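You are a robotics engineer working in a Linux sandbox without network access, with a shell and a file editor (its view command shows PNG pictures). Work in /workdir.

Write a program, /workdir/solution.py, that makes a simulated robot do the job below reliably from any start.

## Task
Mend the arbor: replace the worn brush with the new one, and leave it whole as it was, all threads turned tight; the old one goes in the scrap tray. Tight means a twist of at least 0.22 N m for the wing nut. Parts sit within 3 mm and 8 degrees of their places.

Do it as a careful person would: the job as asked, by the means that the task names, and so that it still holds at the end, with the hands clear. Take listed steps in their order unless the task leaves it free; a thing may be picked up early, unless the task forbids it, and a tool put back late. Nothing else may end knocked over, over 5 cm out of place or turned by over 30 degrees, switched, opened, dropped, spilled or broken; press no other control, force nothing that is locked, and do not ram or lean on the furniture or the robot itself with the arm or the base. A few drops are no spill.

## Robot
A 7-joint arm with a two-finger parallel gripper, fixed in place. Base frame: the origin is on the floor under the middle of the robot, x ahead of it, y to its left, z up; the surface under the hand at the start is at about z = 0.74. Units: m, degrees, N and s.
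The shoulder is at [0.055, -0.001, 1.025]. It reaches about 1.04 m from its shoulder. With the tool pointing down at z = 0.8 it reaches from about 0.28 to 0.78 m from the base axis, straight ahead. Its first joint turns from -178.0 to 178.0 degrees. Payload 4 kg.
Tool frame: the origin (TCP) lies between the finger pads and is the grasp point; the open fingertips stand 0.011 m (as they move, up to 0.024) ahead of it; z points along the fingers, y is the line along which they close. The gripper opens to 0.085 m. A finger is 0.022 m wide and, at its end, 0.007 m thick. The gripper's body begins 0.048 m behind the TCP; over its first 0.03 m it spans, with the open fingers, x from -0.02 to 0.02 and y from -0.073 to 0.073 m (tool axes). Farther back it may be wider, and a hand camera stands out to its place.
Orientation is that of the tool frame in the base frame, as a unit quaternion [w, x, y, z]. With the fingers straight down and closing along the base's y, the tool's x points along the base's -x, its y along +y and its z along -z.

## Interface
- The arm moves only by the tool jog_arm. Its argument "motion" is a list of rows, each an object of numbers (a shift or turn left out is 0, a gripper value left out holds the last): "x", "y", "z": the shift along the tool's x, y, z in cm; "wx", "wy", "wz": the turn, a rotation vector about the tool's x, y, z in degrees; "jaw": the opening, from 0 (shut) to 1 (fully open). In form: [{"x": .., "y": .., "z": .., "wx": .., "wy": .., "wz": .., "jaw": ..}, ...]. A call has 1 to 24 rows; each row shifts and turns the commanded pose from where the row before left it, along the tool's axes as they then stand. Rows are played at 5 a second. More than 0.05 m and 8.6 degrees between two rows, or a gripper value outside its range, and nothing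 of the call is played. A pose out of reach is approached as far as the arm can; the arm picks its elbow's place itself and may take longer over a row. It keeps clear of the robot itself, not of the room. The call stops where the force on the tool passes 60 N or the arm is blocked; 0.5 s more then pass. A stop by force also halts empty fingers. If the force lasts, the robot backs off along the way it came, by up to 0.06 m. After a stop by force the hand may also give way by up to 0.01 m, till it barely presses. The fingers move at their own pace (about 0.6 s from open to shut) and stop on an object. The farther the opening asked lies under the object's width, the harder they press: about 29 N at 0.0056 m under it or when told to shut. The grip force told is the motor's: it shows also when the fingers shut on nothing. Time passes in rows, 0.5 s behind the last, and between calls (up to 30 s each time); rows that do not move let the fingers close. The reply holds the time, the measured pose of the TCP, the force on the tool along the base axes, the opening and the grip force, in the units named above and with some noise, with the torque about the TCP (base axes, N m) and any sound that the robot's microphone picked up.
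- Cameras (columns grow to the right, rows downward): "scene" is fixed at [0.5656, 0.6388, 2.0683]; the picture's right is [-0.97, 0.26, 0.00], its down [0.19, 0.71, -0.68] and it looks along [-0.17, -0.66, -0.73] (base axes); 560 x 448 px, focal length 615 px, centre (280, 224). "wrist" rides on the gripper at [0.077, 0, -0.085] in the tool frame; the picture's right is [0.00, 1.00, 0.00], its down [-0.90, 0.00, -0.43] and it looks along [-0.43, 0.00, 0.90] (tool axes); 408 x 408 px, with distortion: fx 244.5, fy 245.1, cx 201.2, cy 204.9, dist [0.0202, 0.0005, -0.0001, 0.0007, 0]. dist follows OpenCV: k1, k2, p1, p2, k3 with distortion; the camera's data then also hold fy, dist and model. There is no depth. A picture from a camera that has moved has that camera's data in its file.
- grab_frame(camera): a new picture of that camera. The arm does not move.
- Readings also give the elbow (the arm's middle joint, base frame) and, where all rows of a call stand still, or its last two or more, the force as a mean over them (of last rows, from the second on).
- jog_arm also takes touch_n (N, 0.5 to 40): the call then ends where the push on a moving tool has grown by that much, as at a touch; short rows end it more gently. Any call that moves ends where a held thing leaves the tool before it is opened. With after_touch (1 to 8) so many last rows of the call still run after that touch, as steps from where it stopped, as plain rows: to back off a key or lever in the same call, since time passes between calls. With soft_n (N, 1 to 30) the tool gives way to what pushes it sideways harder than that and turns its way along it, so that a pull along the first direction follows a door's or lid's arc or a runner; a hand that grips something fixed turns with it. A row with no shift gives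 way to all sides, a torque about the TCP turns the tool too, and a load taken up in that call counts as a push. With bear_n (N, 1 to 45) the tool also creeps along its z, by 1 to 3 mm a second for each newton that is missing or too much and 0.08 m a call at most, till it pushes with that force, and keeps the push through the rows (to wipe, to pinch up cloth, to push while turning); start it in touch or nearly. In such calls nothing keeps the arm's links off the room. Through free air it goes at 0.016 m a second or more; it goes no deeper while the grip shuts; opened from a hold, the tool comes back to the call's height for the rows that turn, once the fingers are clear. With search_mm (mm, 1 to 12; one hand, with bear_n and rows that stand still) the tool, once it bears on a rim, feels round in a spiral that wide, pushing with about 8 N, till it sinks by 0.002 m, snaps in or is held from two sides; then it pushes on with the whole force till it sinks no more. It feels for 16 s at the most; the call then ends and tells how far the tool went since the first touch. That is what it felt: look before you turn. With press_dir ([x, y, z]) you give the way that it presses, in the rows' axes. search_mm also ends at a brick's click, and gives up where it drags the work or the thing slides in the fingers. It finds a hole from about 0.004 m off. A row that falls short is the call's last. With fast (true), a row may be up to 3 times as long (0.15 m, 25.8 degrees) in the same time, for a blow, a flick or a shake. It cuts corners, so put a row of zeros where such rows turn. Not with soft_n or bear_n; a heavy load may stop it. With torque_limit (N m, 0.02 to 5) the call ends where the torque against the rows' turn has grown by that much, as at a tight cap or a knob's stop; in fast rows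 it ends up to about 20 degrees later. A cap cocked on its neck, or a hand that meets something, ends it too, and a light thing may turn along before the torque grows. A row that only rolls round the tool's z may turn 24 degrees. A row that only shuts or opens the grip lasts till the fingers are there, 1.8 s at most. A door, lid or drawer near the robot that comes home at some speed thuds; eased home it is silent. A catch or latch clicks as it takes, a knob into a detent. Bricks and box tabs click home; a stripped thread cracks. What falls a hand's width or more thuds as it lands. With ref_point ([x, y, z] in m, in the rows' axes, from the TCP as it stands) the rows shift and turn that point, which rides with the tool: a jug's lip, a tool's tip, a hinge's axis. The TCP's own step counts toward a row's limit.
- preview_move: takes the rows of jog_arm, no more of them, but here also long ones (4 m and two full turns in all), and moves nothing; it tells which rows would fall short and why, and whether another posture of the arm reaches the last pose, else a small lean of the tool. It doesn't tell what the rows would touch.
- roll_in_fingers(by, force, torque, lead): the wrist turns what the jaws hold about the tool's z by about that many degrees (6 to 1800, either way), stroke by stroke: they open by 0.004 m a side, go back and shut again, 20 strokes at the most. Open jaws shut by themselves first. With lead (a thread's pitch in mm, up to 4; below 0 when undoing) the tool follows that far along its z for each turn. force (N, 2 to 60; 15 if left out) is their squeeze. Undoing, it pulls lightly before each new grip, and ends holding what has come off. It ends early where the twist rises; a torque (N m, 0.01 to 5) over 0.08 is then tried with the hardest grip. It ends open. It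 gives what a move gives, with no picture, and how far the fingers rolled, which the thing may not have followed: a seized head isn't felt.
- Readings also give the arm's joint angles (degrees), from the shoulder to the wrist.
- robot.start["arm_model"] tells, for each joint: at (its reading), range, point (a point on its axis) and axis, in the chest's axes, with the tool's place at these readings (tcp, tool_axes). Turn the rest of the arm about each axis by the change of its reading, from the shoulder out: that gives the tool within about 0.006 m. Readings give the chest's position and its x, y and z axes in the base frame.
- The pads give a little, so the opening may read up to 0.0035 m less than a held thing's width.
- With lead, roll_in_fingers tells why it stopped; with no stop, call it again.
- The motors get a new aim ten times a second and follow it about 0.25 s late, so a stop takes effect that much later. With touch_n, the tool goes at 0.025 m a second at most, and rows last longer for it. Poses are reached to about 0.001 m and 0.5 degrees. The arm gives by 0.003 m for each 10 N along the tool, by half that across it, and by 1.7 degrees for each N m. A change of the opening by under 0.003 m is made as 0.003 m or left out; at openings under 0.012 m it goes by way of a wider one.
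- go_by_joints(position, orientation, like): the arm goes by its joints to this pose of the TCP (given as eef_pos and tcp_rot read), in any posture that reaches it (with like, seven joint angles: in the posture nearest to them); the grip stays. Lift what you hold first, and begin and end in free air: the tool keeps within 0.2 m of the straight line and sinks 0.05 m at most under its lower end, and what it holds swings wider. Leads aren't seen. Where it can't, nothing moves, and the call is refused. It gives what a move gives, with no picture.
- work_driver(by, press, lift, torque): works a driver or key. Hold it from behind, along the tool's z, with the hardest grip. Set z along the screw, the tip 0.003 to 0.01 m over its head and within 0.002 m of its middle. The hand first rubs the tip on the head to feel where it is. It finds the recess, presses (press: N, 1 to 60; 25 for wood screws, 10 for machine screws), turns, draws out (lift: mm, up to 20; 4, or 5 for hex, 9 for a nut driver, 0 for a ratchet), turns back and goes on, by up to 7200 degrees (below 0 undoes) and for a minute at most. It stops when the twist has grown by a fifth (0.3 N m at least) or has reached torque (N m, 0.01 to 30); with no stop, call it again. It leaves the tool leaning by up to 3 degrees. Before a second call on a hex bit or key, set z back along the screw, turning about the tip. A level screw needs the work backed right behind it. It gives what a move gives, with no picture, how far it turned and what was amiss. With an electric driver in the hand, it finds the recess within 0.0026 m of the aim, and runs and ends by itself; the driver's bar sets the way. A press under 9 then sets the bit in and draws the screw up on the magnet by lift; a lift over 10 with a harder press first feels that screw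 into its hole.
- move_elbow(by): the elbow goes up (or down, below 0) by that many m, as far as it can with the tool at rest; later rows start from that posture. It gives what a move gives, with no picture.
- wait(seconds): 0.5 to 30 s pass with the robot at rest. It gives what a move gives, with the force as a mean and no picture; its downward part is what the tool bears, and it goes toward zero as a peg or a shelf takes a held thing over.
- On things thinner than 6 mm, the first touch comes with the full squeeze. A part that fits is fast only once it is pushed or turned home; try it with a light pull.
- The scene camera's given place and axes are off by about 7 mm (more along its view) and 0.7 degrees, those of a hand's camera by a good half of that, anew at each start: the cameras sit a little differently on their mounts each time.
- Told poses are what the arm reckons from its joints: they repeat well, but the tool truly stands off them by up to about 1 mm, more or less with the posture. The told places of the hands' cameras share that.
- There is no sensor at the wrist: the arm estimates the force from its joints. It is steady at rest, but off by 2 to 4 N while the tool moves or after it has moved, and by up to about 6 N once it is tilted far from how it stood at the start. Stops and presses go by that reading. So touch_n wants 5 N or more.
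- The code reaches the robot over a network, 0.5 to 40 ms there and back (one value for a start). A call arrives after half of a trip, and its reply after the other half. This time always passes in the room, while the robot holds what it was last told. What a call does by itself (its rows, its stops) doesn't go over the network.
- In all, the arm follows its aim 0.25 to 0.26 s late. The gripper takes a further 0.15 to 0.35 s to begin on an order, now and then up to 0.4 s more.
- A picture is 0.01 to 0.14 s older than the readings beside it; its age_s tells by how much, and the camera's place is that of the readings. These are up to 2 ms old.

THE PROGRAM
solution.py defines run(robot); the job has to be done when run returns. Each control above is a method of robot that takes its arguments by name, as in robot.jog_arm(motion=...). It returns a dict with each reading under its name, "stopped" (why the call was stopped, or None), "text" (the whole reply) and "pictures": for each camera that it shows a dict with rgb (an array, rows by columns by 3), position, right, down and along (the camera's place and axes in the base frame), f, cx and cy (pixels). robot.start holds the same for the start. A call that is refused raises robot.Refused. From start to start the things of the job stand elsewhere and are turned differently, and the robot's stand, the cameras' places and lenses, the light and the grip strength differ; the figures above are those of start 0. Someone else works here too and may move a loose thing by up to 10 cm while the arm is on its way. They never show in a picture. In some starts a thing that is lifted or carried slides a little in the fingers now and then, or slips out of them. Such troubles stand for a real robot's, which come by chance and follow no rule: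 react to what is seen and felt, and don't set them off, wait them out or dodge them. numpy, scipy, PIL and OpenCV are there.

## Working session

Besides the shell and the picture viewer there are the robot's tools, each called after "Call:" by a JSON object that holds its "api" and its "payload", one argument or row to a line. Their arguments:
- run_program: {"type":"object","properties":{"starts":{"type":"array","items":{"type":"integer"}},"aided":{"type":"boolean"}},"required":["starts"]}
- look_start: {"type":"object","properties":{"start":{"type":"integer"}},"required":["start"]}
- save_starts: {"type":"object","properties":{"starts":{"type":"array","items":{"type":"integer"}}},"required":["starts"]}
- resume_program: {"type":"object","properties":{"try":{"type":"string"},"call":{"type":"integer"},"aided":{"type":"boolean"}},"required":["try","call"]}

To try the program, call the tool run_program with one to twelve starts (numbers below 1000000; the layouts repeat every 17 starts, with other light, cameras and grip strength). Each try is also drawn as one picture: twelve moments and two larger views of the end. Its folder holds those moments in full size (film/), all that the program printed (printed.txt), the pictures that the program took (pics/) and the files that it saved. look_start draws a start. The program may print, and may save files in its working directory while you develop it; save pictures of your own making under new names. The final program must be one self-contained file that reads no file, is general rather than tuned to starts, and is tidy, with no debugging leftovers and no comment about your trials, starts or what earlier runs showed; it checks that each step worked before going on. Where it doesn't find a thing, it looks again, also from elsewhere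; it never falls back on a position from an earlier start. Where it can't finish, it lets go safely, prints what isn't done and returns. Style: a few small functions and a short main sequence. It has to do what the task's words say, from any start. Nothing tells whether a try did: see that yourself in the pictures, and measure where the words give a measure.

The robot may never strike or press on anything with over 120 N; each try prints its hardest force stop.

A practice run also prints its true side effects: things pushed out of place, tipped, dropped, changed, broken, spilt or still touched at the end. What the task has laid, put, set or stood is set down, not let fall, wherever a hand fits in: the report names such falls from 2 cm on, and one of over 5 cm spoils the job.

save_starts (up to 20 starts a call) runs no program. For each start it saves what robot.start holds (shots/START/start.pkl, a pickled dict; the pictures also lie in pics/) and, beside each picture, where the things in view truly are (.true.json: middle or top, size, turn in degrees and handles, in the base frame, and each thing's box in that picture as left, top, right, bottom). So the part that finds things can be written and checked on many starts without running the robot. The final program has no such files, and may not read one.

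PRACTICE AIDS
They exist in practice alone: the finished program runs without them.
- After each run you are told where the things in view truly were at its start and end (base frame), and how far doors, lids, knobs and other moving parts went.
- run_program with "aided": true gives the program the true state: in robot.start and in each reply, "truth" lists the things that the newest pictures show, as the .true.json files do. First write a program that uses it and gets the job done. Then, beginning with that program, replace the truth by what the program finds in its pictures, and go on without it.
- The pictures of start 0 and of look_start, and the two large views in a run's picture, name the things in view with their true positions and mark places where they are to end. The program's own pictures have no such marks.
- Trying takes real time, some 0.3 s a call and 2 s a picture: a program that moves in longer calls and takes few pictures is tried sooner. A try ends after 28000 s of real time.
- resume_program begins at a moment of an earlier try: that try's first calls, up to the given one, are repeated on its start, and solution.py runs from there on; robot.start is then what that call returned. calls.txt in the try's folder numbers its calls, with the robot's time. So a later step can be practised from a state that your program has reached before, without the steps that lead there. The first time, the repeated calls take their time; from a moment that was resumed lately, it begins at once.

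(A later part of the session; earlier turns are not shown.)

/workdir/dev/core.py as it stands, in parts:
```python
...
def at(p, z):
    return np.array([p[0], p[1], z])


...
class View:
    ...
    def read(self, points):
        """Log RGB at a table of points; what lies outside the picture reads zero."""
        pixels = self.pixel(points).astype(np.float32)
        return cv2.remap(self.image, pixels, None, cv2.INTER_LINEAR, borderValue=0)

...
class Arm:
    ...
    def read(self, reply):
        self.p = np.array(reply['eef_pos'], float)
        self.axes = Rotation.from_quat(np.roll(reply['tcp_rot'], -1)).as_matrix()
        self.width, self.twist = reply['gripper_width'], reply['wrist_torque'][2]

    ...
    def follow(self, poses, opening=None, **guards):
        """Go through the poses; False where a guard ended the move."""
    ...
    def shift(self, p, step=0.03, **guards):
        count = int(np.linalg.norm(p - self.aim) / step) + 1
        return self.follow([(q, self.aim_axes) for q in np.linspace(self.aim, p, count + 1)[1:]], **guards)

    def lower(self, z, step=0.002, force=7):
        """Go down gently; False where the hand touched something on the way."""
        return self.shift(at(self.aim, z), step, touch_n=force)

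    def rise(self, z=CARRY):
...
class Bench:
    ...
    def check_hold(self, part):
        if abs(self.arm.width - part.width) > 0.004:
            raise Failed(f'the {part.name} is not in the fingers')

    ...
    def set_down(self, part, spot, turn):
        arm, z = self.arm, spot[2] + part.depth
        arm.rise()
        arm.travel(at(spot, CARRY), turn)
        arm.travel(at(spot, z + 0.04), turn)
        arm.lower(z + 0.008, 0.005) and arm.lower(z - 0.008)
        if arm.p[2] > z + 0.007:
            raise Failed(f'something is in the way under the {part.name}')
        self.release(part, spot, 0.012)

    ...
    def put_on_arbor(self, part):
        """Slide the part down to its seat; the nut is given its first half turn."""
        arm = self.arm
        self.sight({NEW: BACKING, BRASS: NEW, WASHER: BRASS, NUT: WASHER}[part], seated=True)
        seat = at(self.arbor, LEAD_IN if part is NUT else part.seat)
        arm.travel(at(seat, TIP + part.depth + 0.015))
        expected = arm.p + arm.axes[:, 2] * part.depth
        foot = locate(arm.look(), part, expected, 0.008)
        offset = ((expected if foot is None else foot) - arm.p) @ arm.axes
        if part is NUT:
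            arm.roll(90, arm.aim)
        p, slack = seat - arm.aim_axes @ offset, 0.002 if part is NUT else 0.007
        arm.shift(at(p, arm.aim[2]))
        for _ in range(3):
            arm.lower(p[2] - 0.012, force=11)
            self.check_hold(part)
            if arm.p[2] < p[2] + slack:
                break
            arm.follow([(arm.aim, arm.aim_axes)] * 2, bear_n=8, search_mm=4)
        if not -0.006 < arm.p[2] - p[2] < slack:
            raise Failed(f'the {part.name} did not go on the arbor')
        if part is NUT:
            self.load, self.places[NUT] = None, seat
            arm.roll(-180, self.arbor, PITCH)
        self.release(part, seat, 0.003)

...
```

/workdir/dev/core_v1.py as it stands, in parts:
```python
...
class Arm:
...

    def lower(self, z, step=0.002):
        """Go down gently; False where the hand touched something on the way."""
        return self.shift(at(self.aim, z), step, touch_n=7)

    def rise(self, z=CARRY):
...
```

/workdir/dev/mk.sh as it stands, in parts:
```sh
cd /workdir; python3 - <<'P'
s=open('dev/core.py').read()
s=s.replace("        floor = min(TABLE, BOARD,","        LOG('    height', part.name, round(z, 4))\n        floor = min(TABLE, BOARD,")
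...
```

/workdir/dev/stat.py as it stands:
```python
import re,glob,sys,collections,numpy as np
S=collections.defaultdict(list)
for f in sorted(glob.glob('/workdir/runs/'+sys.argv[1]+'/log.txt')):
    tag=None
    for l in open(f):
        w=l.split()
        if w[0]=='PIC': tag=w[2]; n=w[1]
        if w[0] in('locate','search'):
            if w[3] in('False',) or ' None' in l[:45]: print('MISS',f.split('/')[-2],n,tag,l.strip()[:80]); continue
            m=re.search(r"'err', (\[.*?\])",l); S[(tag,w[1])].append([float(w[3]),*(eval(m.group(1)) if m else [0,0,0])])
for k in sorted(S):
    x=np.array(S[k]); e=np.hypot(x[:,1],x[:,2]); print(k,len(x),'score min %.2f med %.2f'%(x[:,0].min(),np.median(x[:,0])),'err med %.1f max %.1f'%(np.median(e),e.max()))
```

```bash
cd /workdir; python3 dev/stat.py '021*' | grep MISS | grep -v "7 sight search new"; awk '$1+0>425 && $1+0<530 || f&&/^ |>>/{print; f=1; next}{f=0}' runs/021_start58/log.txt | cut -c1-170 | sed 's/Tz [-0-9.]* //; s/stopped in row/ST/; s/the force on the tool.*//'
```

```text
MISS 021_start47 54 approach locate clamp washer 0.00 None off None
MISS 021_start49 37 approach locate new brush 0.00 None off None
MISS 021_start52 51 approach locate clamp washer 0.00 None off None
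MISS 021_start58 53 approach locate brass brush 0.00 None off None
MISS 021_start59 44 approach locate brass brush 0.00 None off None
426.3 sight new [0.3513, -0.4578, 0.9551] F [0.6, 0.2, -0.5] w 0.058 j7 7.6   
  PIC 49 sight new
    search new brush 0.74 ([0.3787, -0.4996, 0.828], 'err', [-0.3, -0.6, -0.0], 'tilt', 0, 'yaw', -46.0)
428.6 put_on_arbor brass [0.3782, -0.4998, 0.9039] F [-0.9, -1.2, -1.4] w 0.058 j7 7.6   
  PIC 50 put_on_arbor brass
    locate brass brush 0.84 ([0.377, -0.4983, 0.8821], 'err', [-1.0, 0.7, -0.9], 'tilt', 0, 'yaw', 165.0) off [-1.3, 1.5, 0.0]
430.3 put_on_arbor brass [0.38, -0.5017, 0.9045] F [-0.2, -0.6, 0.3] w 0.058 j7 7.6   
434.4 put_on_arbor brass [0.3816, -0.503, 0.8815] F [1.1, -3.0, 1.1] w 0.0569 j7 8.0 ['touch_n'] ST 18: 
451.5 put_on_arbor brass [0.3819, -0.503, 0.8814] F [-7.3, -4.9, 7.3] w 0.0569 j7 7.9 ['bear_n', 'search_mm']  
453.1 put_on_arbor brass [0.3818, -0.503, 0.8814] F [0.3, -0.6, 0.1] w 0.0569 j7 8.0 ['touch_n'] ST 6: 
460.1 put_on_arbor brass [0.3816, -0.5026, 0.8814] F [-0.7, -0.3, 0.2] w 0.0569 j7 8.4 ['bear_n', 'search_mm'] ST 2: it sank and bears again, or is he
461.7 put_on_arbor brass [0.3816, -0.5026, 0.8814] F [-0.8, -0.6, 0.6] w 0.0569 j7 8.4 ['touch_n'] ST 5: 
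468.0 put_on_arbor brass [0.3812, -0.5022, 0.8814] F [0.2, -1.3, 2.3] w 0.0569 j7 8.6 ['bear_n', 'search_mm'] ST 2: it sank and bears again, or is hel
    rest brass brush 0.0188 [-2.3  0.4 22.6]
>> MISHAP the brass brush did not go on the arbor
468.9 set_down brass [0.3809, -0.5022, 0.9247] F [0.1, -1.2, 0.5] w 0.0569 j7 7.8   
470.7 set_down brass [0.2781, -0.3883, 0.9254] F [-1.3, -2.4, -0.1] w 0.0569 j7 43.9   
472.2 set_down brass [0.2783, -0.3869, 0.8021] F [-0.4, -1.6, 1.3] w 0.0569 j7 45.4   
474.1 set_down brass [0.278, -0.3875, 0.7715] F [-0.3, -1.8, 2.5] w 0.0569 j7 45.7 ['touch_n']  
475.3 set_down brass [0.2781, -0.3871, 0.771] F [0.4, -1.1, 0.4] w 0.0569 j7 45.9 ['touch_n'] ST 3: 
>> MISHAP something is in the way under the brass brush
477.0 set_down brass [0.2781, -0.3874, 0.9257] F [-1.2, -1.8, -0.1] w 0.0569 j7 43.7   
478.9 set_down brass [0.1941, -0.3522, 0.9256] F [-0.1, 0.0, -0.5] w 0.0569 j7 8.6   
480.4 set_down brass [0.1935, -0.3514, 0.8022] F [-0.9, -1.6, 1.6] w 0.0569 j7 15.2   
482.3 set_down brass [0.1937, -0.3516, 0.7708] F [-0.8, -1.7, 1.6] w 0.0569 j7 16.8 ['touch_n']  
483.5 set_down brass [0.1938, -0.3512, 0.77] F [-0.6, -1.5, 0.2] w 0.0569 j7 16.9 ['touch_n'] ST 3: 
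>> MISHAP something is in the way under the brass brush
485.4 set_down brass [0.1942, -0.3518, 0.9258] F [1.1, -2.0, 0.0] w 0.0569 j7 8.9   
487.1 set_down brass [0.3181, -0.251, 0.9256] F [-0.3, -1.3, -0.4] w 0.0569 j7 4.3   
488.6 set_down brass [0.3178, -0.2516, 0.802] F [0.3, -1.3, -0.5] w 0.0569 j7 8.3   
490.6 set_down brass [0.318, -0.2518, 0.7706] F [-1.0, -2.1, 0.4] w 0.0569 j7 9.2 ['touch_n']  
491.6 set_down brass [0.3179, -0.2517, 0.7693] F [0.8, -2.3, 1.3] w 0.0569 j7 9.3 ['touch_n'] ST 3: 
>> MISHAP something is in the way under the brass brush
493.4 set_down brass [0.318, -0.2512, 0.9258] F [0.3, -1.7, -1.0] w 0.0569 j7 4.6   
495.1 set_down brass [0.2775, -0.3876, 0.9248] F [0.5, -2.2, 0.7] w 0.0569 j7 44.8   
496.6 set_down brass [0.2777, -0.3878, 0.8014] F [0.7, -1.2, 1.7] w 0.0569 j7 46.7   
498.5 set_down brass [0.2782, -0.3875, 0.771] F [-1.0, -2.1, 2.6] w 0.0569 j7 47.2 ['touch_n']  
500.9 set_down brass [0.2773, -0.3871, 0.7601] F [-0.7, 0.0, 1.3] w 0.0569 j7 47.3 ['touch_n'] ST 9: 
502.0 release brass [0.2778, -0.3876, 0.7599] F [-0.6, -1.6, 0.6] w 0.0712 j7 47.3   
502.9 release brass [0.278, -0.3875, 0.8101] F [-0.8, -1.3, 0.6] w 0.0712 j7 46.3   
  PIC 51 release brass
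    locate brass brush 0.98 ([0.2749, -0.3868, 0.74], 'err', [-1.1, -0.8, -0.0], 'tilt', 0, 'yaw', -166.0) off [-3.5, 0.7, 0.0]
505.4 let_go brass [0.2782, -0.388, 0.9256] F [-0.8, -1.6, 0.6] w 0.0712 j7 44.6   
507.4 sight brass [0.2527, -0.3438, 0.9545] F [-0.4, 0.0, 0.8] w 0.0712 j7 7.1   
  PIC 52 sight brass
    search brass brush 0.95 ([0.2752, -0.387, 0.74], 'err', [-0.8, -1.0, -0.0], 'tilt', 0, 'yaw', -166.0)
510.9 approach brass [0.275, -0.3878, 0.9244] F [-0.8, -1.3, 0.4] w 0.0712 j7 -44.1   
516.2 approach brass [0.2744, -0.3869, 0.8096] F [-0.4, -0.3, 0.9] w 0.0712 j7 -37.8 ['touch_n']  
  PIC 53 approach brass
    locate brass brush 0.00 None off None
>> MISHAP the brass brush has moved
518.5 let_go brass [0.275, -0.387, 0.9252] F [-0.9, -1.9, -0.2] w 0.0712 j7 -44.0   
520.6 sight brass [0.2499, -0.344, 0.955] F [0.5, -1.2, -0.7] w 0.0712 j7 7.7   
  PIC 54 sight brass
    search brass brush 0.95 ([0.3602, -0.3828, 0.74], 'err', [-0.8, -0.8, -0.0], 'tilt', 0, 'yaw', -159.0)
523.1 sight brass [0.3293, -0.343, 0.9543] F [0.4, -2.2, 1.0] w 0.0712 j7 6.5   
  PIC 55 sight brass
    search brass brush 0.94 ([0.3607, -0.3831, 0.74], 'err', [-0.3, -1.1, -0.0], 'tilt', 0, 'yaw', -159.0)
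526.5 approach brass [0.3603, -0.3836, 0.9251] F [-0.7, -0.7, -0.2] w 0.0712 j7 52.5   
```

```bash
cd /workdir; awk '$1+0>205 && $1+0<262 || f&&/^ |>>/{print; f=1; next}{f=0}' runs/021_start47/log.txt | cut -c1-170 | sed 's/Tz [-0-9.]* //; s/stopped in row/ST/; s/the force on the tool.*//'; grep -h rest runs/021_*/log.txt | awk '{print $2, $4}' | sort | awk '{a[$1]=a[$1]" "$2} END{for(k in a)print k,a[k]}'; grep -c search_mm runs/021_*/log.txt | tr '\n' ' '; grep -h "search_mm" runs/021_*/log.txt | grep -v "it sank" | cut -c1-250
```

```text
208.0 unscrew wing [0.5432, 0.0182, 0.8914] F [1.6, 1.5, 0.4] w 0.0531 j7 -71.5   
209.3 squeeze wing [0.5432, 0.0186, 0.8912] F [1.0, 1.3, 0.2] w 0.0148 j7 -71.6   
212.9 unscrew wing [0.5438, 0.0173, 0.8919] F [-0.2, -0.6, 0.5] w 0.0148 j7 81.3   
214.3 unscrew wing [0.543, 0.0179, 0.8944] F [0.0, 1.5, -1.3] w 0.0148 j7 81.1   
215.6 pick wing [0.5426, 0.0177, 0.9164] F [0.7, 0.9, 1.8] w 0.0 j7 81.5 ['touch_n'] ST 5: the held thing left the tool; the commanded pose is now the
>> MISHAP the wing nut did not come along
217.7 let_go wing [0.5432, 0.0182, 0.9163] F [0.5, 1.6, 0.0] w 0.0536 j7 81.5   
218.4 let_go wing [0.5428, 0.0183, 0.9244] F [-1.1, 1.0, 0.1] w 0.0536 j7 81.5   
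221.3 sight wing [0.4944, 0.0173, 0.9552] F [1.0, 0.5, 0.4] w 0.0536 j7 1.2   
  PIC 17 sight wing
    search wing nut 0.42 ([0.5416, 0.0182, 0.858], 'err', [-1.4, 0.2, -7.7], 'tilt', 0, 'yaw', 85.0)
225.4 approach wing [0.5425, 0.0186, 0.9246] F [-0.7, 1.1, 1.6] w 0.0536 j7 74.1   
226.1 approach wing [0.542, 0.0185, 0.9275] F [1.3, 0.9, -0.4] w 0.0536 j7 74.1 ['touch_n']  
  PIC 18 approach wing
    locate wing nut 0.58 ([0.5428, 0.0139, 0.858], 'err', [-0.2, -4.1, -7.7], 'tilt', 0, 'yaw', 85.0) off [1.2, -4.3, 0.0]
    height wing nut 0.8656
227.9 straddle wing [0.5433, 0.0188, 0.9171] F [0.9, 2.2, 0.9] w 0.0536 j7 73.8   
231.0 straddle wing [0.5437, 0.019, 0.8919] F [-0.2, 1.6, 2.6] w 0.0536 j7 73.2 ['touch_n']  
  PIC 19 straddle wing
    locate wing nut 0.58 ([0.5434, 0.0183, 0.8656], 'err', [0.4, 0.3, -0.1], 'tilt', 0, 'yaw', 85.0) off [0.1, 0.0, 0.0]
233.5 squeeze wing [0.5435, 0.0191, 0.892] F [-0.9, 1.4, 1.6] w 0.0159 j7 73.2   
234.2 unscrew wing [0.5433, 0.0192, 0.892] F [-1.4, 2.3, 1.3] w 0.0159 j7 79.8   
234.9 unscrew wing [0.5437, 0.019, 0.8938] F [-2.2, 3.2, 0.4] w 0.0159 j7 79.9   
237.4 pick wing [0.5439, 0.0183, 0.94] F [0.5, 1.4, -0.9] w 0.0159 j7 81.3 ['touch_n']  
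239.3 set_down wing [0.388, 0.0587, 0.9245] F [0.9, 0.0, 0.6] w 0.0159 j7 27.0   
240.6 set_down wing [0.3878, 0.0589, 0.8059] F [-0.3, 2.1, 0.7] w 0.0159 j7 22.8   
242.5 set_down wing [0.3874, 0.0586, 0.774] F [-0.2, 1.2, 2.5] w 0.0159 j7 21.9 ['touch_n']  
244.5 set_down wing [0.3879, 0.0587, 0.7668] F [0.4, 1.4, 1.4] w 0.0159 j7 21.7 ['touch_n'] ST 7: 
245.8 release wing [0.3879, 0.0587, 0.7668] F [0.6, 1.3, 1.0] w 0.0528 j7 21.7   
246.7 release wing [0.3875, 0.0589, 0.8105] F [-0.3, 0.7, -1.0] w 0.0528 j7 22.8   
  PIC 20 release wing
    locate wing nut 0.70 ([0.3866, 0.0583, 0.74], 'err', [-0.4, 0.3, 0.3], 'tilt', 0, 'yaw', 34.0) off [-0.7, 0.0, 0.0]
249.0 survey clamp [0.3876, 0.0588, 0.9253] F [0.6, 1.1, 0.2] w 0.0528 j7 26.9   
251.3 survey clamp [0.4558, 0.0151, 1.0804] F [-0.4, 1.2, 1.5] w 0.0528 j7 1.1   
  PIC 21 survey clamp
254.0 sight clamp [0.4942, 0.0169, 0.9548] F [0.4, 1.3, 0.4] w 0.0528 j7 -1.7   
  PIC 22 sight clamp
    search clamp washer 0.96 ([0.5431, 0.0183, 0.852], 'err', [0.1, 0.3, -0.0], 'tilt', 0, 'yaw', -57.0)
256.2 approach clamp [0.5438, 0.0191, 0.9242] F [-0.1, 1.8, 1.7] w 0.0447 j7 -1.8   
256.9 approach clamp [0.5433, 0.0192, 0.9219] F [0.7, 1.2, 3.8] w 0.0447 j7 -1.8 ['touch_n']  
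  PIC 23 approach clamp
    locate clamp washer 0.91 ([0.5429, 0.0184, 0.852], 'err', [-0.1, 0.4, -0.0], 'tilt', 0, 'yaw', -57.0) off [-0.2, 0.1, 0.0]
    height clamp washer 0.8525
258.6 straddle clamp [0.5437, 0.0192, 0.9011] F [-0.5, 1.6, 0.6] w 0.0447 j7 -2.0   
261.7 straddle clamp [0.5436, 0.0192, 0.876] F [-1.0, 0.5, 1.4] w 0.0447 j7 -2.0 ['touch_n']  
  PIC 24 straddle clamp
    locate clamp washer 0.99 ([0.543, 0.0183, 0.852], 'err', [0.0, 0.3, -0.0], 'tilt', 0, 'yaw', -57.0) off [-0.3, 0.0, 0.0]
new  -0.0001 -0.0002 -0.0003 -0.0004 -0.0006 -0.0006 -0.0011 -0.002 0.0004 0.0006 0.0009 0.0031
wing  -0.0001 -0.0005 -0.0008 0.0 0.0001 0.0001 0.0002 0.0003 0.0009 0.001 0.0017 0.002
clamp  -0.0 -0.0002 -0.0002 -0.0004 -0.0005 -0.0006 -0.0007 -0.0009 0.0007 0.0009 0.0014 0.0014
brass  -0.0001 -0.0002 -0.0003 -0.0003 -0.0005 -0.0005 -0.0009 -0.0012 -0.0021 -0.0033 -0.0048 -0.0048 0.0188
runs/021_start47/log.txt:1 runs/021_start48/log.txt:1 runs/021_start49/log.txt:1 runs/021_start50/log.txt:2 runs/021_start51/log.txt:1 runs/021_start52/log.txt:0 runs/021_start53/log.txt:1 runs/021_start54/log.txt:0 runs/021_start55/log.txt:2 runs/021_start57/log.txt:1 runs/021_start58/log.txt:3 runs/021_start59/log.txt:1 381.0 put_on_arbor new [0.1999, -0.3634, 0.8476] F [0.5, -1.1, 7.1] Tz -0.06 w 0.0567 j7 7.9 ['bear_n', 'search_mm']  
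451.5 put_on_arbor brass [0.3819, -0.503, 0.8814] F [-7.3, -4.9, 7.3] Tz 0.17 w 0.0569 j7 7.9 ['bear_n', 'search_mm']  
```

```bash
cd /workdir; grep -B5 -A4 "rest brass brush -0.00[34]\|rest wing nut 0.00[12][7 ]" runs/021_*/log.txt | cut -c1-200 | sed 's/runs.021_start//; s/.log.txt//; s/Tz [-0-9.]* //; s/stopped in row/ST/; s/the force on the tool.*//'
```

```text
47-  PIC 70 put_on_arbor wing
47-    locate wing nut 0.64 ([0.5423, 0.019, 0.8819], 'err', [-0.7, 1.0, -0.8], 'tilt', 0, 'yaw', 2.0) off [-1.6, 0.6, 0.0]
47-548.6 put_on_arbor wing [0.5439, 0.0179, 0.9087] F [0.2, 1.5, -1.1] w 0.0159 j7 75.9   
47-549.3 put_on_arbor wing [0.5441, 0.0196, 0.9089] F [-0.4, 1.5, -0.4] w 0.0159 j7 75.5   
47-552.2 put_on_arbor wing [0.5444, 0.0198, 0.8933] F [0.4, 1.0, 1.5] w 0.0159 j7 74.9 ['touch_n'] ST 12: 
47:    rest wing nut 0.0017 [-1.2 -0.6 26.6]
47-555.8 put_on_arbor wing [0.543, 0.0172, 0.8927] F [0.1, 0.7, 0.7] w 0.0148 j7 -77.4   
47-557.1 release wing [0.543, 0.0172, 0.8927] F [0.2, 0.7, 1.6] w 0.0528 j7 -77.5   
47-558.1 release wing [0.5428, 0.0171, 0.9353] F [1.7, 0.6, 0.2] w 0.0531 j7 -78.7   
47-  PIC 71 release wing
--
49-  PIC 50 put_on_arbor brass
49-    locate brass brush 0.75 ([0.3762, -0.163, 0.8823], 'err', [0.2, -1.0, 0.3], 'tilt', 0, 'yaw', -15.0) off [-0.6, -0.6, 0.0]
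49-416.7 put_on_arbor brass [0.3766, -0.1624, 0.9043] F [0.2, -0.1, -0.1] w 0.0572 j7 7.8   
49-422.0 put_on_arbor brass [0.3773, -0.1621, 0.8617] F [-1.6, 0.9, 9.4] w 0.0572 j7 9.9 ['touch_n']  
49-423.7 put_on_arbor brass [0.3776, -0.1624, 0.8572] F [1.2, -1.3, 1.3] w 0.0569 j7 10.1 ['touch_n'] ST 4: 
49:    rest brass brush -0.0048 [-0.1  0.9 22. ]
49-424.8 release brass [0.3768, -0.1617, 0.8573] F [-0.5, -1.0, 0.7] w 0.0707 j7 10.1   
49-425.7 release brass [0.3761, -0.1621, 0.9097] F [-0.7, -0.6, -1.0] w 0.0707 j7 7.4   
49-  PIC 51 release brass
49-    locate brass brush 0.64 ([0.3751, -0.1621, 0.84], 'err', [-0.9, -0.1, -0.0], 'tilt', 0, 'yaw', -16.0) off [-1.2, 0.5, 0.0]
--
53-  PIC 47 put_on_arbor brass
53-    locate brass brush 0.88 ([0.1972, -0.3626, 0.8822], 'err', [-0.8, 0.4, -0.8], 'tilt', 1, 'yaw', -46.0) off [-1.5, 2.0, 0.0]
53-418.1 put_on_arbor brass [0.2002, -0.3653, 0.9044] F [1.1, -1.0, 0.6] w 0.0579 j7 10.1   
53-423.4 put_on_arbor brass [0.2006, -0.3658, 0.862] F [-1.0, 0.2, 9.7] w 0.0579 j7 12.6 ['touch_n']  
53-424.8 put_on_arbor brass [0.2008, -0.3668, 0.8575] F [0.3, 0.2, 17.5] w 0.0579 j7 12.9 ['touch_n']  
53:    rest brass brush -0.0048 [-2.   0.7 22.3]
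53-426.4 release brass [0.2009, -0.3668, 0.8575] F [0.2, -1.6, 2.4] w 0.0717 j7 12.9   
53-427.4 release brass [0.2002, -0.3653, 0.9101] F [1.3, -0.3, 1.0] w 0.0717 j7 9.9   
53-  PIC 48 release brass
53-    locate brass brush 0.69 ([0.1997, -0.3641, 0.84], 'err', [-0.3, 0.9, -0.0], 'tilt', 0, 'yaw', -46.0) off [0.1, 0.4, 0.0]
--
54-  PIC 61 put_on_arbor wing
54-    locate wing nut 0.87 ([0.2619, -0.4454, 0.8821], 'err', [0.9, 0.6, -0.6], 'tilt', 0, 'yaw', -65.0) off [0.4, 0.7, 0.0]
54-508.2 put_on_arbor wing [0.261, -0.4463, 0.9088] F [-1.7, -2.5, 0.2] w 0.016 j7 88.1   
54-508.9 put_on_arbor wing [0.2613, -0.4462, 0.9086] F [-1.5, -2.4, 0.4] w 0.016 j7 87.9   
54-511.8 put_on_arbor wing [0.2621, -0.4462, 0.8936] F [0.0, -3.2, 2.4] w 0.016 j7 87.7 ['touch_n'] ST 12: 
54:    rest wing nut 0.002 [-0.2 -0.6 26.6]
54-515.3 put_on_arbor wing [0.2607, -0.4452, 0.8924] F [-0.9, -1.5, -0.6] w 0.016 j7 -65.4   
54-516.6 release wing [0.2608, -0.4453, 0.8925] F [-0.5, -1.6, 0.0] w 0.0526 j7 -65.4   
54-517.6 release wing [0.261, -0.4449, 0.9352] F [-0.8, -2.2, 0.0] w 0.0526 j7 -67.6   
54-  PIC 62 release wing
--
58-  PIC 73 put_on_arbor wing
58-    locate wing nut 0.89 ([0.3779, -0.5003, 0.8825], 'err', [-1.1, -0.3, 0.8], 'tilt', 0, 'yaw', 119.0) off [-0.1, -0.3, 0.0]
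58-629.8 put_on_arbor wing [0.3787, -0.5, 0.9094] F [0.0, -0.9, 0.1] w 0.0156 j7 89.8   
58-630.5 put_on_arbor wing [0.3776, -0.4995, 0.9091] F [0.5, -2.0, -0.9] w 0.0156 j7 89.7   
58-633.8 put_on_arbor wing [0.3778, -0.5, 0.8921] F [0.4, -2.1, 1.9] w 0.0149 j7 89.6 ['touch_n'] ST 14: 
58:    rest wing nut 0.001 [ 0.4  0.4 26.1]
58-637.3 put_on_arbor wing [0.3804, -0.4987, 0.8915] F [1.5, 1.2, 0.2] w 0.0149 j7 -70.2   
58-638.5 release wing [0.3788, -0.5, 0.8915] F [-0.4, -0.7, -0.6] w 0.0532 j7 -70.0   
58-639.4 release wing [0.3787, -0.5003, 0.9351] F [-0.4, -0.1, 0.4] w 0.0532 j7 -71.4   
58-  PIC 74 release wing
--
59-  PIC 50 put_on_arbor brass
59-    locate brass brush 0.89 ([0.4329, -0.4058, 0.8826], 'err', [-1.1, 0.2, -0.4], 'tilt', 2, 'yaw', -122.0) off [-0.4, 0.1, 0.0]
59-427.4 put_on_arbor brass [0.4333, -0.4056, 0.9048] F [0.2, -1.5, -1.2] w 0.0576 j7 6.2   
59-432.8 put_on_arbor brass [0.4336, -0.4056, 0.8623] F [-0.2, 0.0, 5.5] w 0.0576 j7 6.8 ['touch_n']  
59-434.1 put_on_arbor brass [0.434, -0.4063, 0.859] F [-1.9, 0.6, 12.4] w 0.0568 j7 6.8 ['touch_n']  
59:    rest brass brush -0.0033 [-0.2  0.5 22.3]
59-435.6 release brass [0.4339, -0.4061, 0.859] F [0.9, -0.9, -0.9] w 0.0712 j7 6.8   
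59-436.7 release brass [0.4343, -0.4052, 0.9104] F [0.4, -0.6, -0.4] w 0.0712 j7 5.8   
59-  PIC 51 release brass
59-    locate brass brush 0.80 ([0.4334, -0.4055, 0.84], 'err', [-1.6, 0.5, -0.0], 'tilt', 0, 'yaw', -125.0) off [0.2, 0.3, 0.0]
```

```bash
cd /workdir; python3 - <<'P'
s=open('dev/core.py').read()
def rep(a,b):
    global s
    assert s.count(a)==1,(a,s.count(a))
    s=s.replace(a,b)
rep("""    def lower(self, z, step=0.002, force=7):
        \"\"\"Go down gently; False where the hand touched something on the way.\"\"\"
        return self.shift(at(self.aim, z), step, touch_n=force)
""","""    def lower(self, z, step=0.002):
        \"\"\"Go down gently, in one call; False where the hand touched something on the way.\"\"\"
        return self.shift(at(self.aim, z), max(step, (self.aim[2] - z) / 23), touch_n=7)
""")
rep("""        for _ in range(3):
            arm.lower(p[2] - 0.012, force=11)
            self.check_hold(part)
            if arm.p[2] < p[2] + slack:
                break
            arm.follow([(arm.aim, arm.aim_axes)] * 2, bear_n=8, search_mm=4)
""","""        arm.lower(p[2] - 0.01)
        for _ in range(2):
            self.check_hold(part)
            if arm.p[2] > p[2] + slack:
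                arm.follow([(arm.aim, arm.aim_axes)] * 2, bear_n=8, search_mm=4)
                arm.lower(p[2] - 0.01)
""")
rep("""        arm.lower(z + 0.008, 0.005) and arm.lower(z - 0.008)
        if arm.p[2] > z + 0.007:
""","""        if not arm.lower(z + 0.012, 0.005) or not arm.lower(z - 0.008) and arm.p[2] > z + 0.011:
""")
open('dev/core.py','w').write(s)
P
grep -n -A10 "def set_down" dev/core.py
```

```text
498:    def set_down(self, part, spot, turn):
499-        arm, z = self.arm, spot[2] + part.depth
500-        arm.rise()
501-        arm.travel(at(spot, CARRY), turn)
502-        arm.travel(at(spot, z + 0.04), turn)
503-        if not arm.lower(z + 0.012, 0.005) or not arm.lower(z - 0.008) and arm.p[2] > z + 0.011:
504-            raise Failed(f'something is in the way under the {part.name}')
505-        self.release(part, spot, 0.012)
506-
507-    def put_aside(self, part):
508-        self.spots.append(self.spots.pop(0))
```

```bash
cd /workdir && wc -l dev/core.py && sed -n 1,340p dev/core.py
```

```text
670 dev/core.py
"""Replace the worn brush on the arbor with the new one and tighten the wing nut again."""
from collections import namedtuple

import cv2
import numpy as np
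from scipy.optimize import least_squares
from scipy.spatial.transform import Rotation

TABLE = 0.74
BOARD = TABLE + 0.009    # top of the board that the new brush lies on
JAWS = TABLE + 0.075     # what is higher than this is on the arbor
TIP = TABLE + 0.128      # upper end of the arbor
LEAD_IN = TIP - 0.003    # foot of the nut where its thread begins to take
CARRY = TABLE + 0.185    # at this height of the hand a held part clears the arbor
PITCH = 0.00125
SHOULDER = np.array([0.055, 0.0, 1.025])
UP = np.array([0.0, 0.0, 1.0])
CIRCLE = np.array([[np.cos(a), np.sin(a), 0.0] for a in np.linspace(0, 2 * np.pi, 32, endpoint=False)])

# Colours as log(red / green), log(blue / green); a pixel brighter than GLARE has no true colour.
GLARE = 5.53
COLOURS = dict(grey=(0.0, 0.02), green=(-0.25, -0.15), wood=(0.21, -0.26), gold=(0.18, -0.8),
               rust=(0.5, -0.42), red=(0.68, -0.06), blue=(-0.32, 0.39))

# A round edge, in mm: its radius, the heights over the part's foot at which its near and far
# halves show, and the mix of log red, green and blue that is higher inside it than outside.
Edge = namedtuple('Edge', 'radius near far mix')
BORE = Edge(4.2, 12, 12, (-0.5, -0.5, 0))

# width: between the jaws; seat: height of its foot on the arbor; depth: of its foot under the TCP when held.
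Part = namedtuple('Part', 'name width seat depth colour rim bore')
NUT = Part('wing nut', 0.015, TABLE + 0.118, 0.0262, 'grey',
           Edge(6.5, 10.5, 10.5, (0, 0, 0.65)), Edge(4.2, 10.5, 10.5, (0, 0, -0.65)))
WASHER = Part('clamp washer', 0.032, TABLE + 0.112, 0.0249, 'grey', Edge(15.8, 1.5, 5, (-1.2, -0.3, 0.8)), None)
BRASS = Part('brass brush', 0.058, TABLE + 0.1, 0.0218, 'gold', Edge(28, 6, 8, (0, 1, -1)), BORE)
WORN = Part('worn brush', 0.058, TABLE + 0.088, 0.0213, 'rust', Edge(17.4, 10, 10, (1.6, 0, 0)), BORE)
NEW = Part('new brush', 0.058, TABLE + 0.088, 0.0213, 'blue', Edge(17.4, 10, 10, (-1, 0, 1)), BORE)
BACKING = Part('backing washer', 0.032, TABLE + 0.082, None, 'grey', Edge(16, 0, 6, (0, -1, 0)), None)


class Failed(Exception):
    """A step did not work."""


def at(p, z):
    return np.array([p[0], p[1], z])


def rotation(degrees):
    return Rotation.from_rotvec(degrees, degrees=True).as_matrix()


def azimuth(p):
    return np.degrees(np.arctan2(p[1] - SHOULDER[1], p[0] - SHOULDER[0]))


def polar(angle, radius, z):
    return at(SHOULDER + rotation(UP * angle)[:, 0] * radius, z)


def apart(p, q):
    """Level distance."""
    return np.linalg.norm((p - q)[..., :2], axis=-1)


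def grid(middle, reach, step):
    line = np.arange(-round(reach / step), round(reach / step) + 1) * step
    return middle + np.stack([*np.meshgrid(line, line), np.zeros((len(line), len(line)))], -1)


# Seeing

class View:
    """A picture that can be read at points in the room."""

    def __init__(self, camera, mount=np.zeros(6)):
        self.camera = camera
        self.image = np.log(camera['rgb'].astype(np.float32) + 12)
        self.remount(mount)

    def remount(self, mount):
        """Correct the camera's told place by a shift (mm) and a turn (degrees) in its own axes."""
        axes = np.array([self.camera[name] for name in ('right', 'down', 'along')]).T
        self.position = self.camera['position'] + axes @ mount[:3] / 1000
        self.axes = axes @ rotation(mount[3:])

    def pixel(self, points):
        camera, local = self.camera, (points - self.position) @ self.axes
        depth = np.maximum(local[..., 2], 0.01)
        x, y = local[..., 0] / depth, local[..., 1] / depth
        k1, k2, p1, p2, k3 = camera.get('dist', np.zeros(5))
        r = np.minimum(x * x + y * y, 2)
        gain = 1 + r * (k1 + r * (k2 + r * k3))
        u = x * gain + 2 * p1 * x * y + p2 * (r + 2 * x * x)
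        v = y * gain + 2 * p2 * x * y + p1 * (r + 2 * y * y)
        return np.stack([camera['cx'] + camera['f'] * u, camera['cy'] + camera.get('fy', camera['f']) * v], -1)

    def slope(self, foot):
        """The line of sight to a part, per unit of height."""
        way = self.position - foot - UP * 0.01
        return way / way[2]

    def read(self, points):
        """Log RGB at a table of points; what lies outside the picture reads zero."""
        pixels = self.pixel(points).astype(np.float32)
        return cv2.remap(self.image, pixels, None, cv2.INTER_LINEAR, borderValue=0)

    def contrast(self, edge, feet):
        """How well the edge shows, point by point, for each of the given places of the part's foot."""
        heights = np.where(CIRCLE @ (self.position - feet.mean(0)) > 0, edge.near, edge.far)[:, None] * UP
        span = 2.5 if edge.radius > 20 else 1.0
        inner, outer = (self.read(feet[:, None] + (CIRCLE * (edge.radius + side) + heights) / 1000)
                        for side in (-span, span))
        step = (inner - outer) @ np.float32(edge.mix)
        return step / np.sqrt(np.abs(step) + 0.05)


def coloured(pixels, colour):
    chroma = pixels[..., None, ::2] - pixels[..., None, 1:2]
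    nearest = ((chroma - np.float32(list(COLOURS.values()))) ** 2).sum(-1).argmin(-1)
    return nearest == list(COLOURS).index(colour)


def ring_mean(image, radius):
    """The mean round each cell of the image, at a radius given in cells."""
    ring = np.maximum(1 - np.abs(apart(grid(0, radius + 1, 1), 0) - radius), 0)
    return cv2.filter2D(np.float32(image), -1, ring / ring.sum())


def fit(view, part, guess, reach):
    """The score and the place of the likeliest foot of the part within reach of the guess, at its height."""
    rim, cell = part.rim, 1.5
    feet = grid(guess, reach + rim.radius / 800, cell / 1000)
    pixels = view.read(feet + UP * rim.far / 1000)
    shade = pixels @ np.float32(rim.mix)
    step = ring_mean(shade, rim.radius * 0.85 / cell) - ring_mean(shade, rim.radius * 1.2 / cell)
    face = ring_mean(coloured(pixels, part.colour), min(12, rim.radius * 0.85) / cell)
    framed = ring_mean(pixels[..., 0] > 2, rim.radius / cell)
    likely = (face > 0.5) & (framed > 0.99) & (apart(feet, guess) < reach)
    if not likely.any():
        return 0.0, guess
    feet = feet[likely][np.argsort(-step[likely])[:2000]]
    bore_hidden = part.bore is None or part is not NUT and JAWS < guess[2] < TIP
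    edges = [rim] if bore_hidden else [rim, part.bore]
    for fine in 0.0004, 0.0001, None:
        scores = np.array([view.contrast(edge, feet) for edge in edges])
        best = scores.sum((0, 2)).argmax()
        if fine:
            feet = grid(feet[best], 4 * fine, fine).reshape(-1, 3)
    return np.quantile(scores[:, best], 0.3, axis=-1).mean(), feet[best]


def locate(view, part, guess, reach):
    """The foot of the part, if it shows near the guess."""
    score, foot = fit(view, part, guess, reach)
    return foot if score > 0.12 else None


def search(view, part, guess, seated):
    """The foot of the part, if it shows near the guess or, more clearly, anywhere under the camera."""
    heights = [part.seat] if seated else [TABLE, BOARD, TABLE + 0.03, TABLE + 0.06, part.seat, TIP - 0.012]
    fits = [fit(view, part, at(view.position, z), 0.8 * (view.position[2] - z)) for z in heights]
    score, foot = fit(view, part, guess, 0.02)
    score, foot = max([(score + 0.15, foot)] + fits, key=lambda found: found[0])
    return foot if score > 0.37 else None


def calibrate(views, feet):
    """The camera's true mount and the nut's place, from where the nut shows in several views."""
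    ring = UP * NUT.rim.far / 1000
    seen = [view.pixel(foot + ring) for view, foot in zip(views, feet)]

    def misfit(x):
        for view in views:
            view.remount(x[:6])
        errors = [view.pixel(feet[0] + ring + at(x[6:], 0) / 1000) - pixel for view, pixel in zip(views, seen)]
        return np.concatenate([x[:3] / 3, x[3:6] / 0.3, np.ravel(errors) / 0.4])

    x = least_squares(misfit, np.zeros(8), loss='soft_l1').x
    return x[:6], feet[0] + at(x[6:], 0) / 1000


def patch(view, colour, z):
    """Middle, sides and direction of the long side of the largest patch of a colour that is in reach."""
    points = grid(at(SHOULDER, z), 0.9, 0.003)
    pixels = view.read(points)
    mask = coloured(pixels, colour) & (pixels.max(-1) > 3.8) & (np.abs(apart(points, SHOULDER) - 0.56) < 0.32)
    mask = cv2.medianBlur(np.uint8(mask), 5)
    _, labels = cv2.connectedComponents(cv2.dilate(mask, np.ones((5, 5), np.uint8)))
    sizes = np.bincount(labels[mask > 0], minlength=1)
    if sizes.max() < 300:
        return None
    inside = points[(labels == sizes.argmax()) & (mask > 0)]
    middle, sides, angle = cv2.minAreaRect(np.float32(inside[:, :2] * 1000))
    return at(np.array(middle) / 1000, z), np.sort(sides) / 1000, angle + 90 * (sides[0] < sides[1])


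def wing_turn(view, foot):
    """The turn of the hand at which the fingers close on the nut's hub, between its wings."""
    turns = np.arange(90, 270, 2)
    axes = np.array([rotation(UP * (azimuth(foot) + turn)) for turn in turns])
    ridge, left, right = (
        view.read(foot + np.array([axes @ [r, side, 0.0195] for r in (-0.0155, -0.0135, 0.0135, 0.0155)]))[..., 2]
        for side in (0, -0.004, 0.004))
    return turns[(ridge - (left + right) / 2).sum(0).argmax()]


def free_turn(view, foot, tried=()):
    """The turn of the hand that leaves the fingers and the hand's body most room round a place."""
    points = grid(foot, 0.12, 0.002)
    pixels = cv2.GaussianBlur(view.read(points), (0, 0), 1)
    dark_spots = cv2.morphologyEx(pixels[..., 2], cv2.MORPH_BLACKHAT, np.ones((9, 9), np.uint8))
    bare = coloured(pixels, 'wood') | (pixels[..., 0] > GLARE)
    taken = np.maximum(~bare, np.clip(5 * dark_spots - 0.6, 0, 1)) * (apart(points, foot) > 0.032)

    def cost(turn):
        axes = hand_axes(foot, turn)
        ahead, side = (points - foot) @ axes[:, 0], np.abs((points - foot) @ axes[:, 1])
        fingers = np.exp(-(ahead / 0.018) ** 2) * (side > 0.022) * (side < 0.052)
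        body = (np.abs(ahead) < 0.035) & (side < 0.08) | (ahead > 0) & (side < 0.04)
        return (10 * np.average(taken, weights=fingers) + taken[body].mean() + abs(axes[2, 1]) + abs(turn - 180) / 1000
                + sum(abs(turn - other) < 25 for other in tried))

    return min(range(90, 271, 10), key=cost)


def free_spots(view, arbor):
    """Places on the bare table, each with a turn of the hand, to lay a part on; the best comes first."""
    points = grid(at(arbor, TABLE), 0.4, 0.004)
    pixels = cv2.GaussianBlur(view.read(points), (0, 0), 0.6)
    wood, light = coloured(pixels, 'wood'), pixels[..., 1]
    bare = wood & (light < np.median(light[wood]) + 0.35)
    room = cv2.distanceTransform(np.uint8(bare), cv2.DIST_L2, 5) * 0.004
    usable = (room > 0.05) & (apart(points, arbor) > 0.15) & (np.abs(apart(points, SHOULDER) - 0.49) < 0.17)
    cost, spots = apart(points, arbor) - 3 * np.minimum(room, 0.075), []
    while usable.any() and len(spots) < 3:
        spot = points[usable][cost[usable].argmin()]
        spots.append((spot, free_turn(view, spot)))
        usable &= apart(points, spot) > 0.09
    return spots


# Moving

def hand_axes(p, turn, lean=0.0):
    """The hand pointing down at p, leaning as far as its reach needs; at turn 180 the camera is on the far side."""
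    heading = rotation(UP * azimuth(p))
    down = rotation(UP * turn) @ np.diag([-1.0, 1.0, -1.0])
    for angle in np.arange(lean, 45, 0.5):
        axes = heading @ rotation([0, -angle, 0]) @ down
        if np.linalg.norm(p - 0.31 * axes[:, 2] - SHOULDER) < 0.724:
            break
    return axes


class Arm:
    """Moves in the base frame: p and axes are measured, aim and aim_axes are commanded."""

    def __init__(self, robot):
        self.robot, self.mount, self.shut = robot, np.zeros(6), False
        self.read(robot.start)
        self.aim, self.aim_axes = self.p, self.axes

    def read(self, reply):
        self.p = np.array(reply['eef_pos'], float)
        self.axes = Rotation.from_quat(np.roll(reply['tcp_rot'], -1)).as_matrix()
        self.width, self.twist = reply['gripper_width'], reply['wrist_torque'][2]

    def turn(self):
        y = self.aim_axes[:, 1]
        return (np.degrees(np.arctan2(-y[0], y[1])) - azimuth(self.aim)) % 360

    def lag(self):
        """How far a twist about the upright holds the hand back, in degrees."""
        return Rotation.from_matrix(self.axes @ self.aim_axes.T).as_rotvec(degrees=True)[2]

    def follow(self, poses, opening=None, **guards):
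        """Go through the poses; False where a guard ended the move."""
        for first in range(0, len(poses), 24):
            rows, origin = [], self.aim
            for p, axes in poses[first:first + 24]:
                shift = np.round((p - self.aim) @ self.aim_axes * 100, 2)
                turn = np.round(Rotation.from_matrix(self.aim_axes.T @ axes).as_rotvec(degrees=True), 1)
                self.aim, self.aim_axes = self.aim + self.aim_axes @ shift / 100, self.aim_axes @ rotation(turn)
                rows.append(dict(zip(('x', 'y', 'z', 'wx', 'wy', 'wz'), shift.tolist() + turn.tolist())))
            if opening is not None:
                rows[0]['jaw'], self.shut = round(opening / 0.085, 3), opening == 0
            reply = self.robot.jog_arm(motion=rows, **guards)
            self.read(reply)
            stopped, way = reply['stopped'] or '', self.aim - origin
            if "row's line" in stopped and np.linalg.norm(way) > 0.003:
                self.aim = origin + way * ((self.p - origin) @ way) / (way @ way)
            elif stopped or 'bear_n' in guards or 'out of reach' in reply['text']:
                self.aim, self.aim_axes = self.p, self.axes
            if stopped and not guards:
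                raise Failed(f'the arm was {stopped}')
            if stopped:
                return False
        return True

    def grip(self, opening):
        self.follow([(self.aim, self.aim_axes)], opening)

    def shift(self, p, step=0.03, **guards):
        count = int(np.linalg.norm(p - self.aim) / step) + 1
        return self.follow([(q, self.aim_axes) for q in np.linspace(self.aim, p, count + 1)[1:]], **guards)

    def lower(self, z, step=0.002):
        """Go down gently, in one call; False where the hand touched something on the way."""
        return self.shift(at(self.aim, z), max(step, (self.aim[2] - z) / 23), touch_n=7)

    def rise(self, z=CARRY):
        if self.aim[2] < z - 0.002:
            self.travel(at(self.aim, z), self.turn())

    def roll(self, angle, axis, pitch=0.0, **guards):
        """Turn anticlockwise about the upright through axis, following a thread of that pitch."""
        poses = []
        for part in np.linspace(0, angle, int(abs(angle) / 12.01) + 2)[1:]:
            turn = rotation(UP * part)
            poses.append((axis + turn @ (self.aim - axis) + UP * pitch * part / 360, turn @ self.aim_axes))
        return self.follow(poses, **guards)

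    def travel(self, p, turn=180, lean=0.0, opening=None, step=0.03, **guards):
        spin = turn - self.turn() + azimuth(p) - azimuth(self.aim)
        tilt = Rotation.from_matrix(hand_axes(p, turn, lean) @ (rotation(UP * spin) @ self.aim_axes).T)
        tilt = tilt.as_rotvec(degrees=True)
        count = int(max(np.linalg.norm(p - self.aim) / step, (abs(spin) + np.linalg.norm(tilt)) / 8)) + 1
        poses = [(self.aim + (p - self.aim) * s, rotation(tilt * s) @ rotation(UP * spin * s) @ self.aim_axes)
                 for s in np.linspace(0, 1, count + 1)[1:]]
        return self.follow(poses, opening, **guards)

    def unfold(self, angle):
        """Take up a posture with the elbow up and room to roll the wrist both ways."""
        self.grip(0.085)
        self.rise(TABLE + 0.38)
        p = polar(angle, 0.4, TABLE + 0.41)
        axes = hand_axes(p, 180)
        orientation = np.roll(Rotation.from_matrix(axes).as_quat(), 1).tolist()
        like = [float(angle), 15, 0, 75, 0, 90, 0]
```

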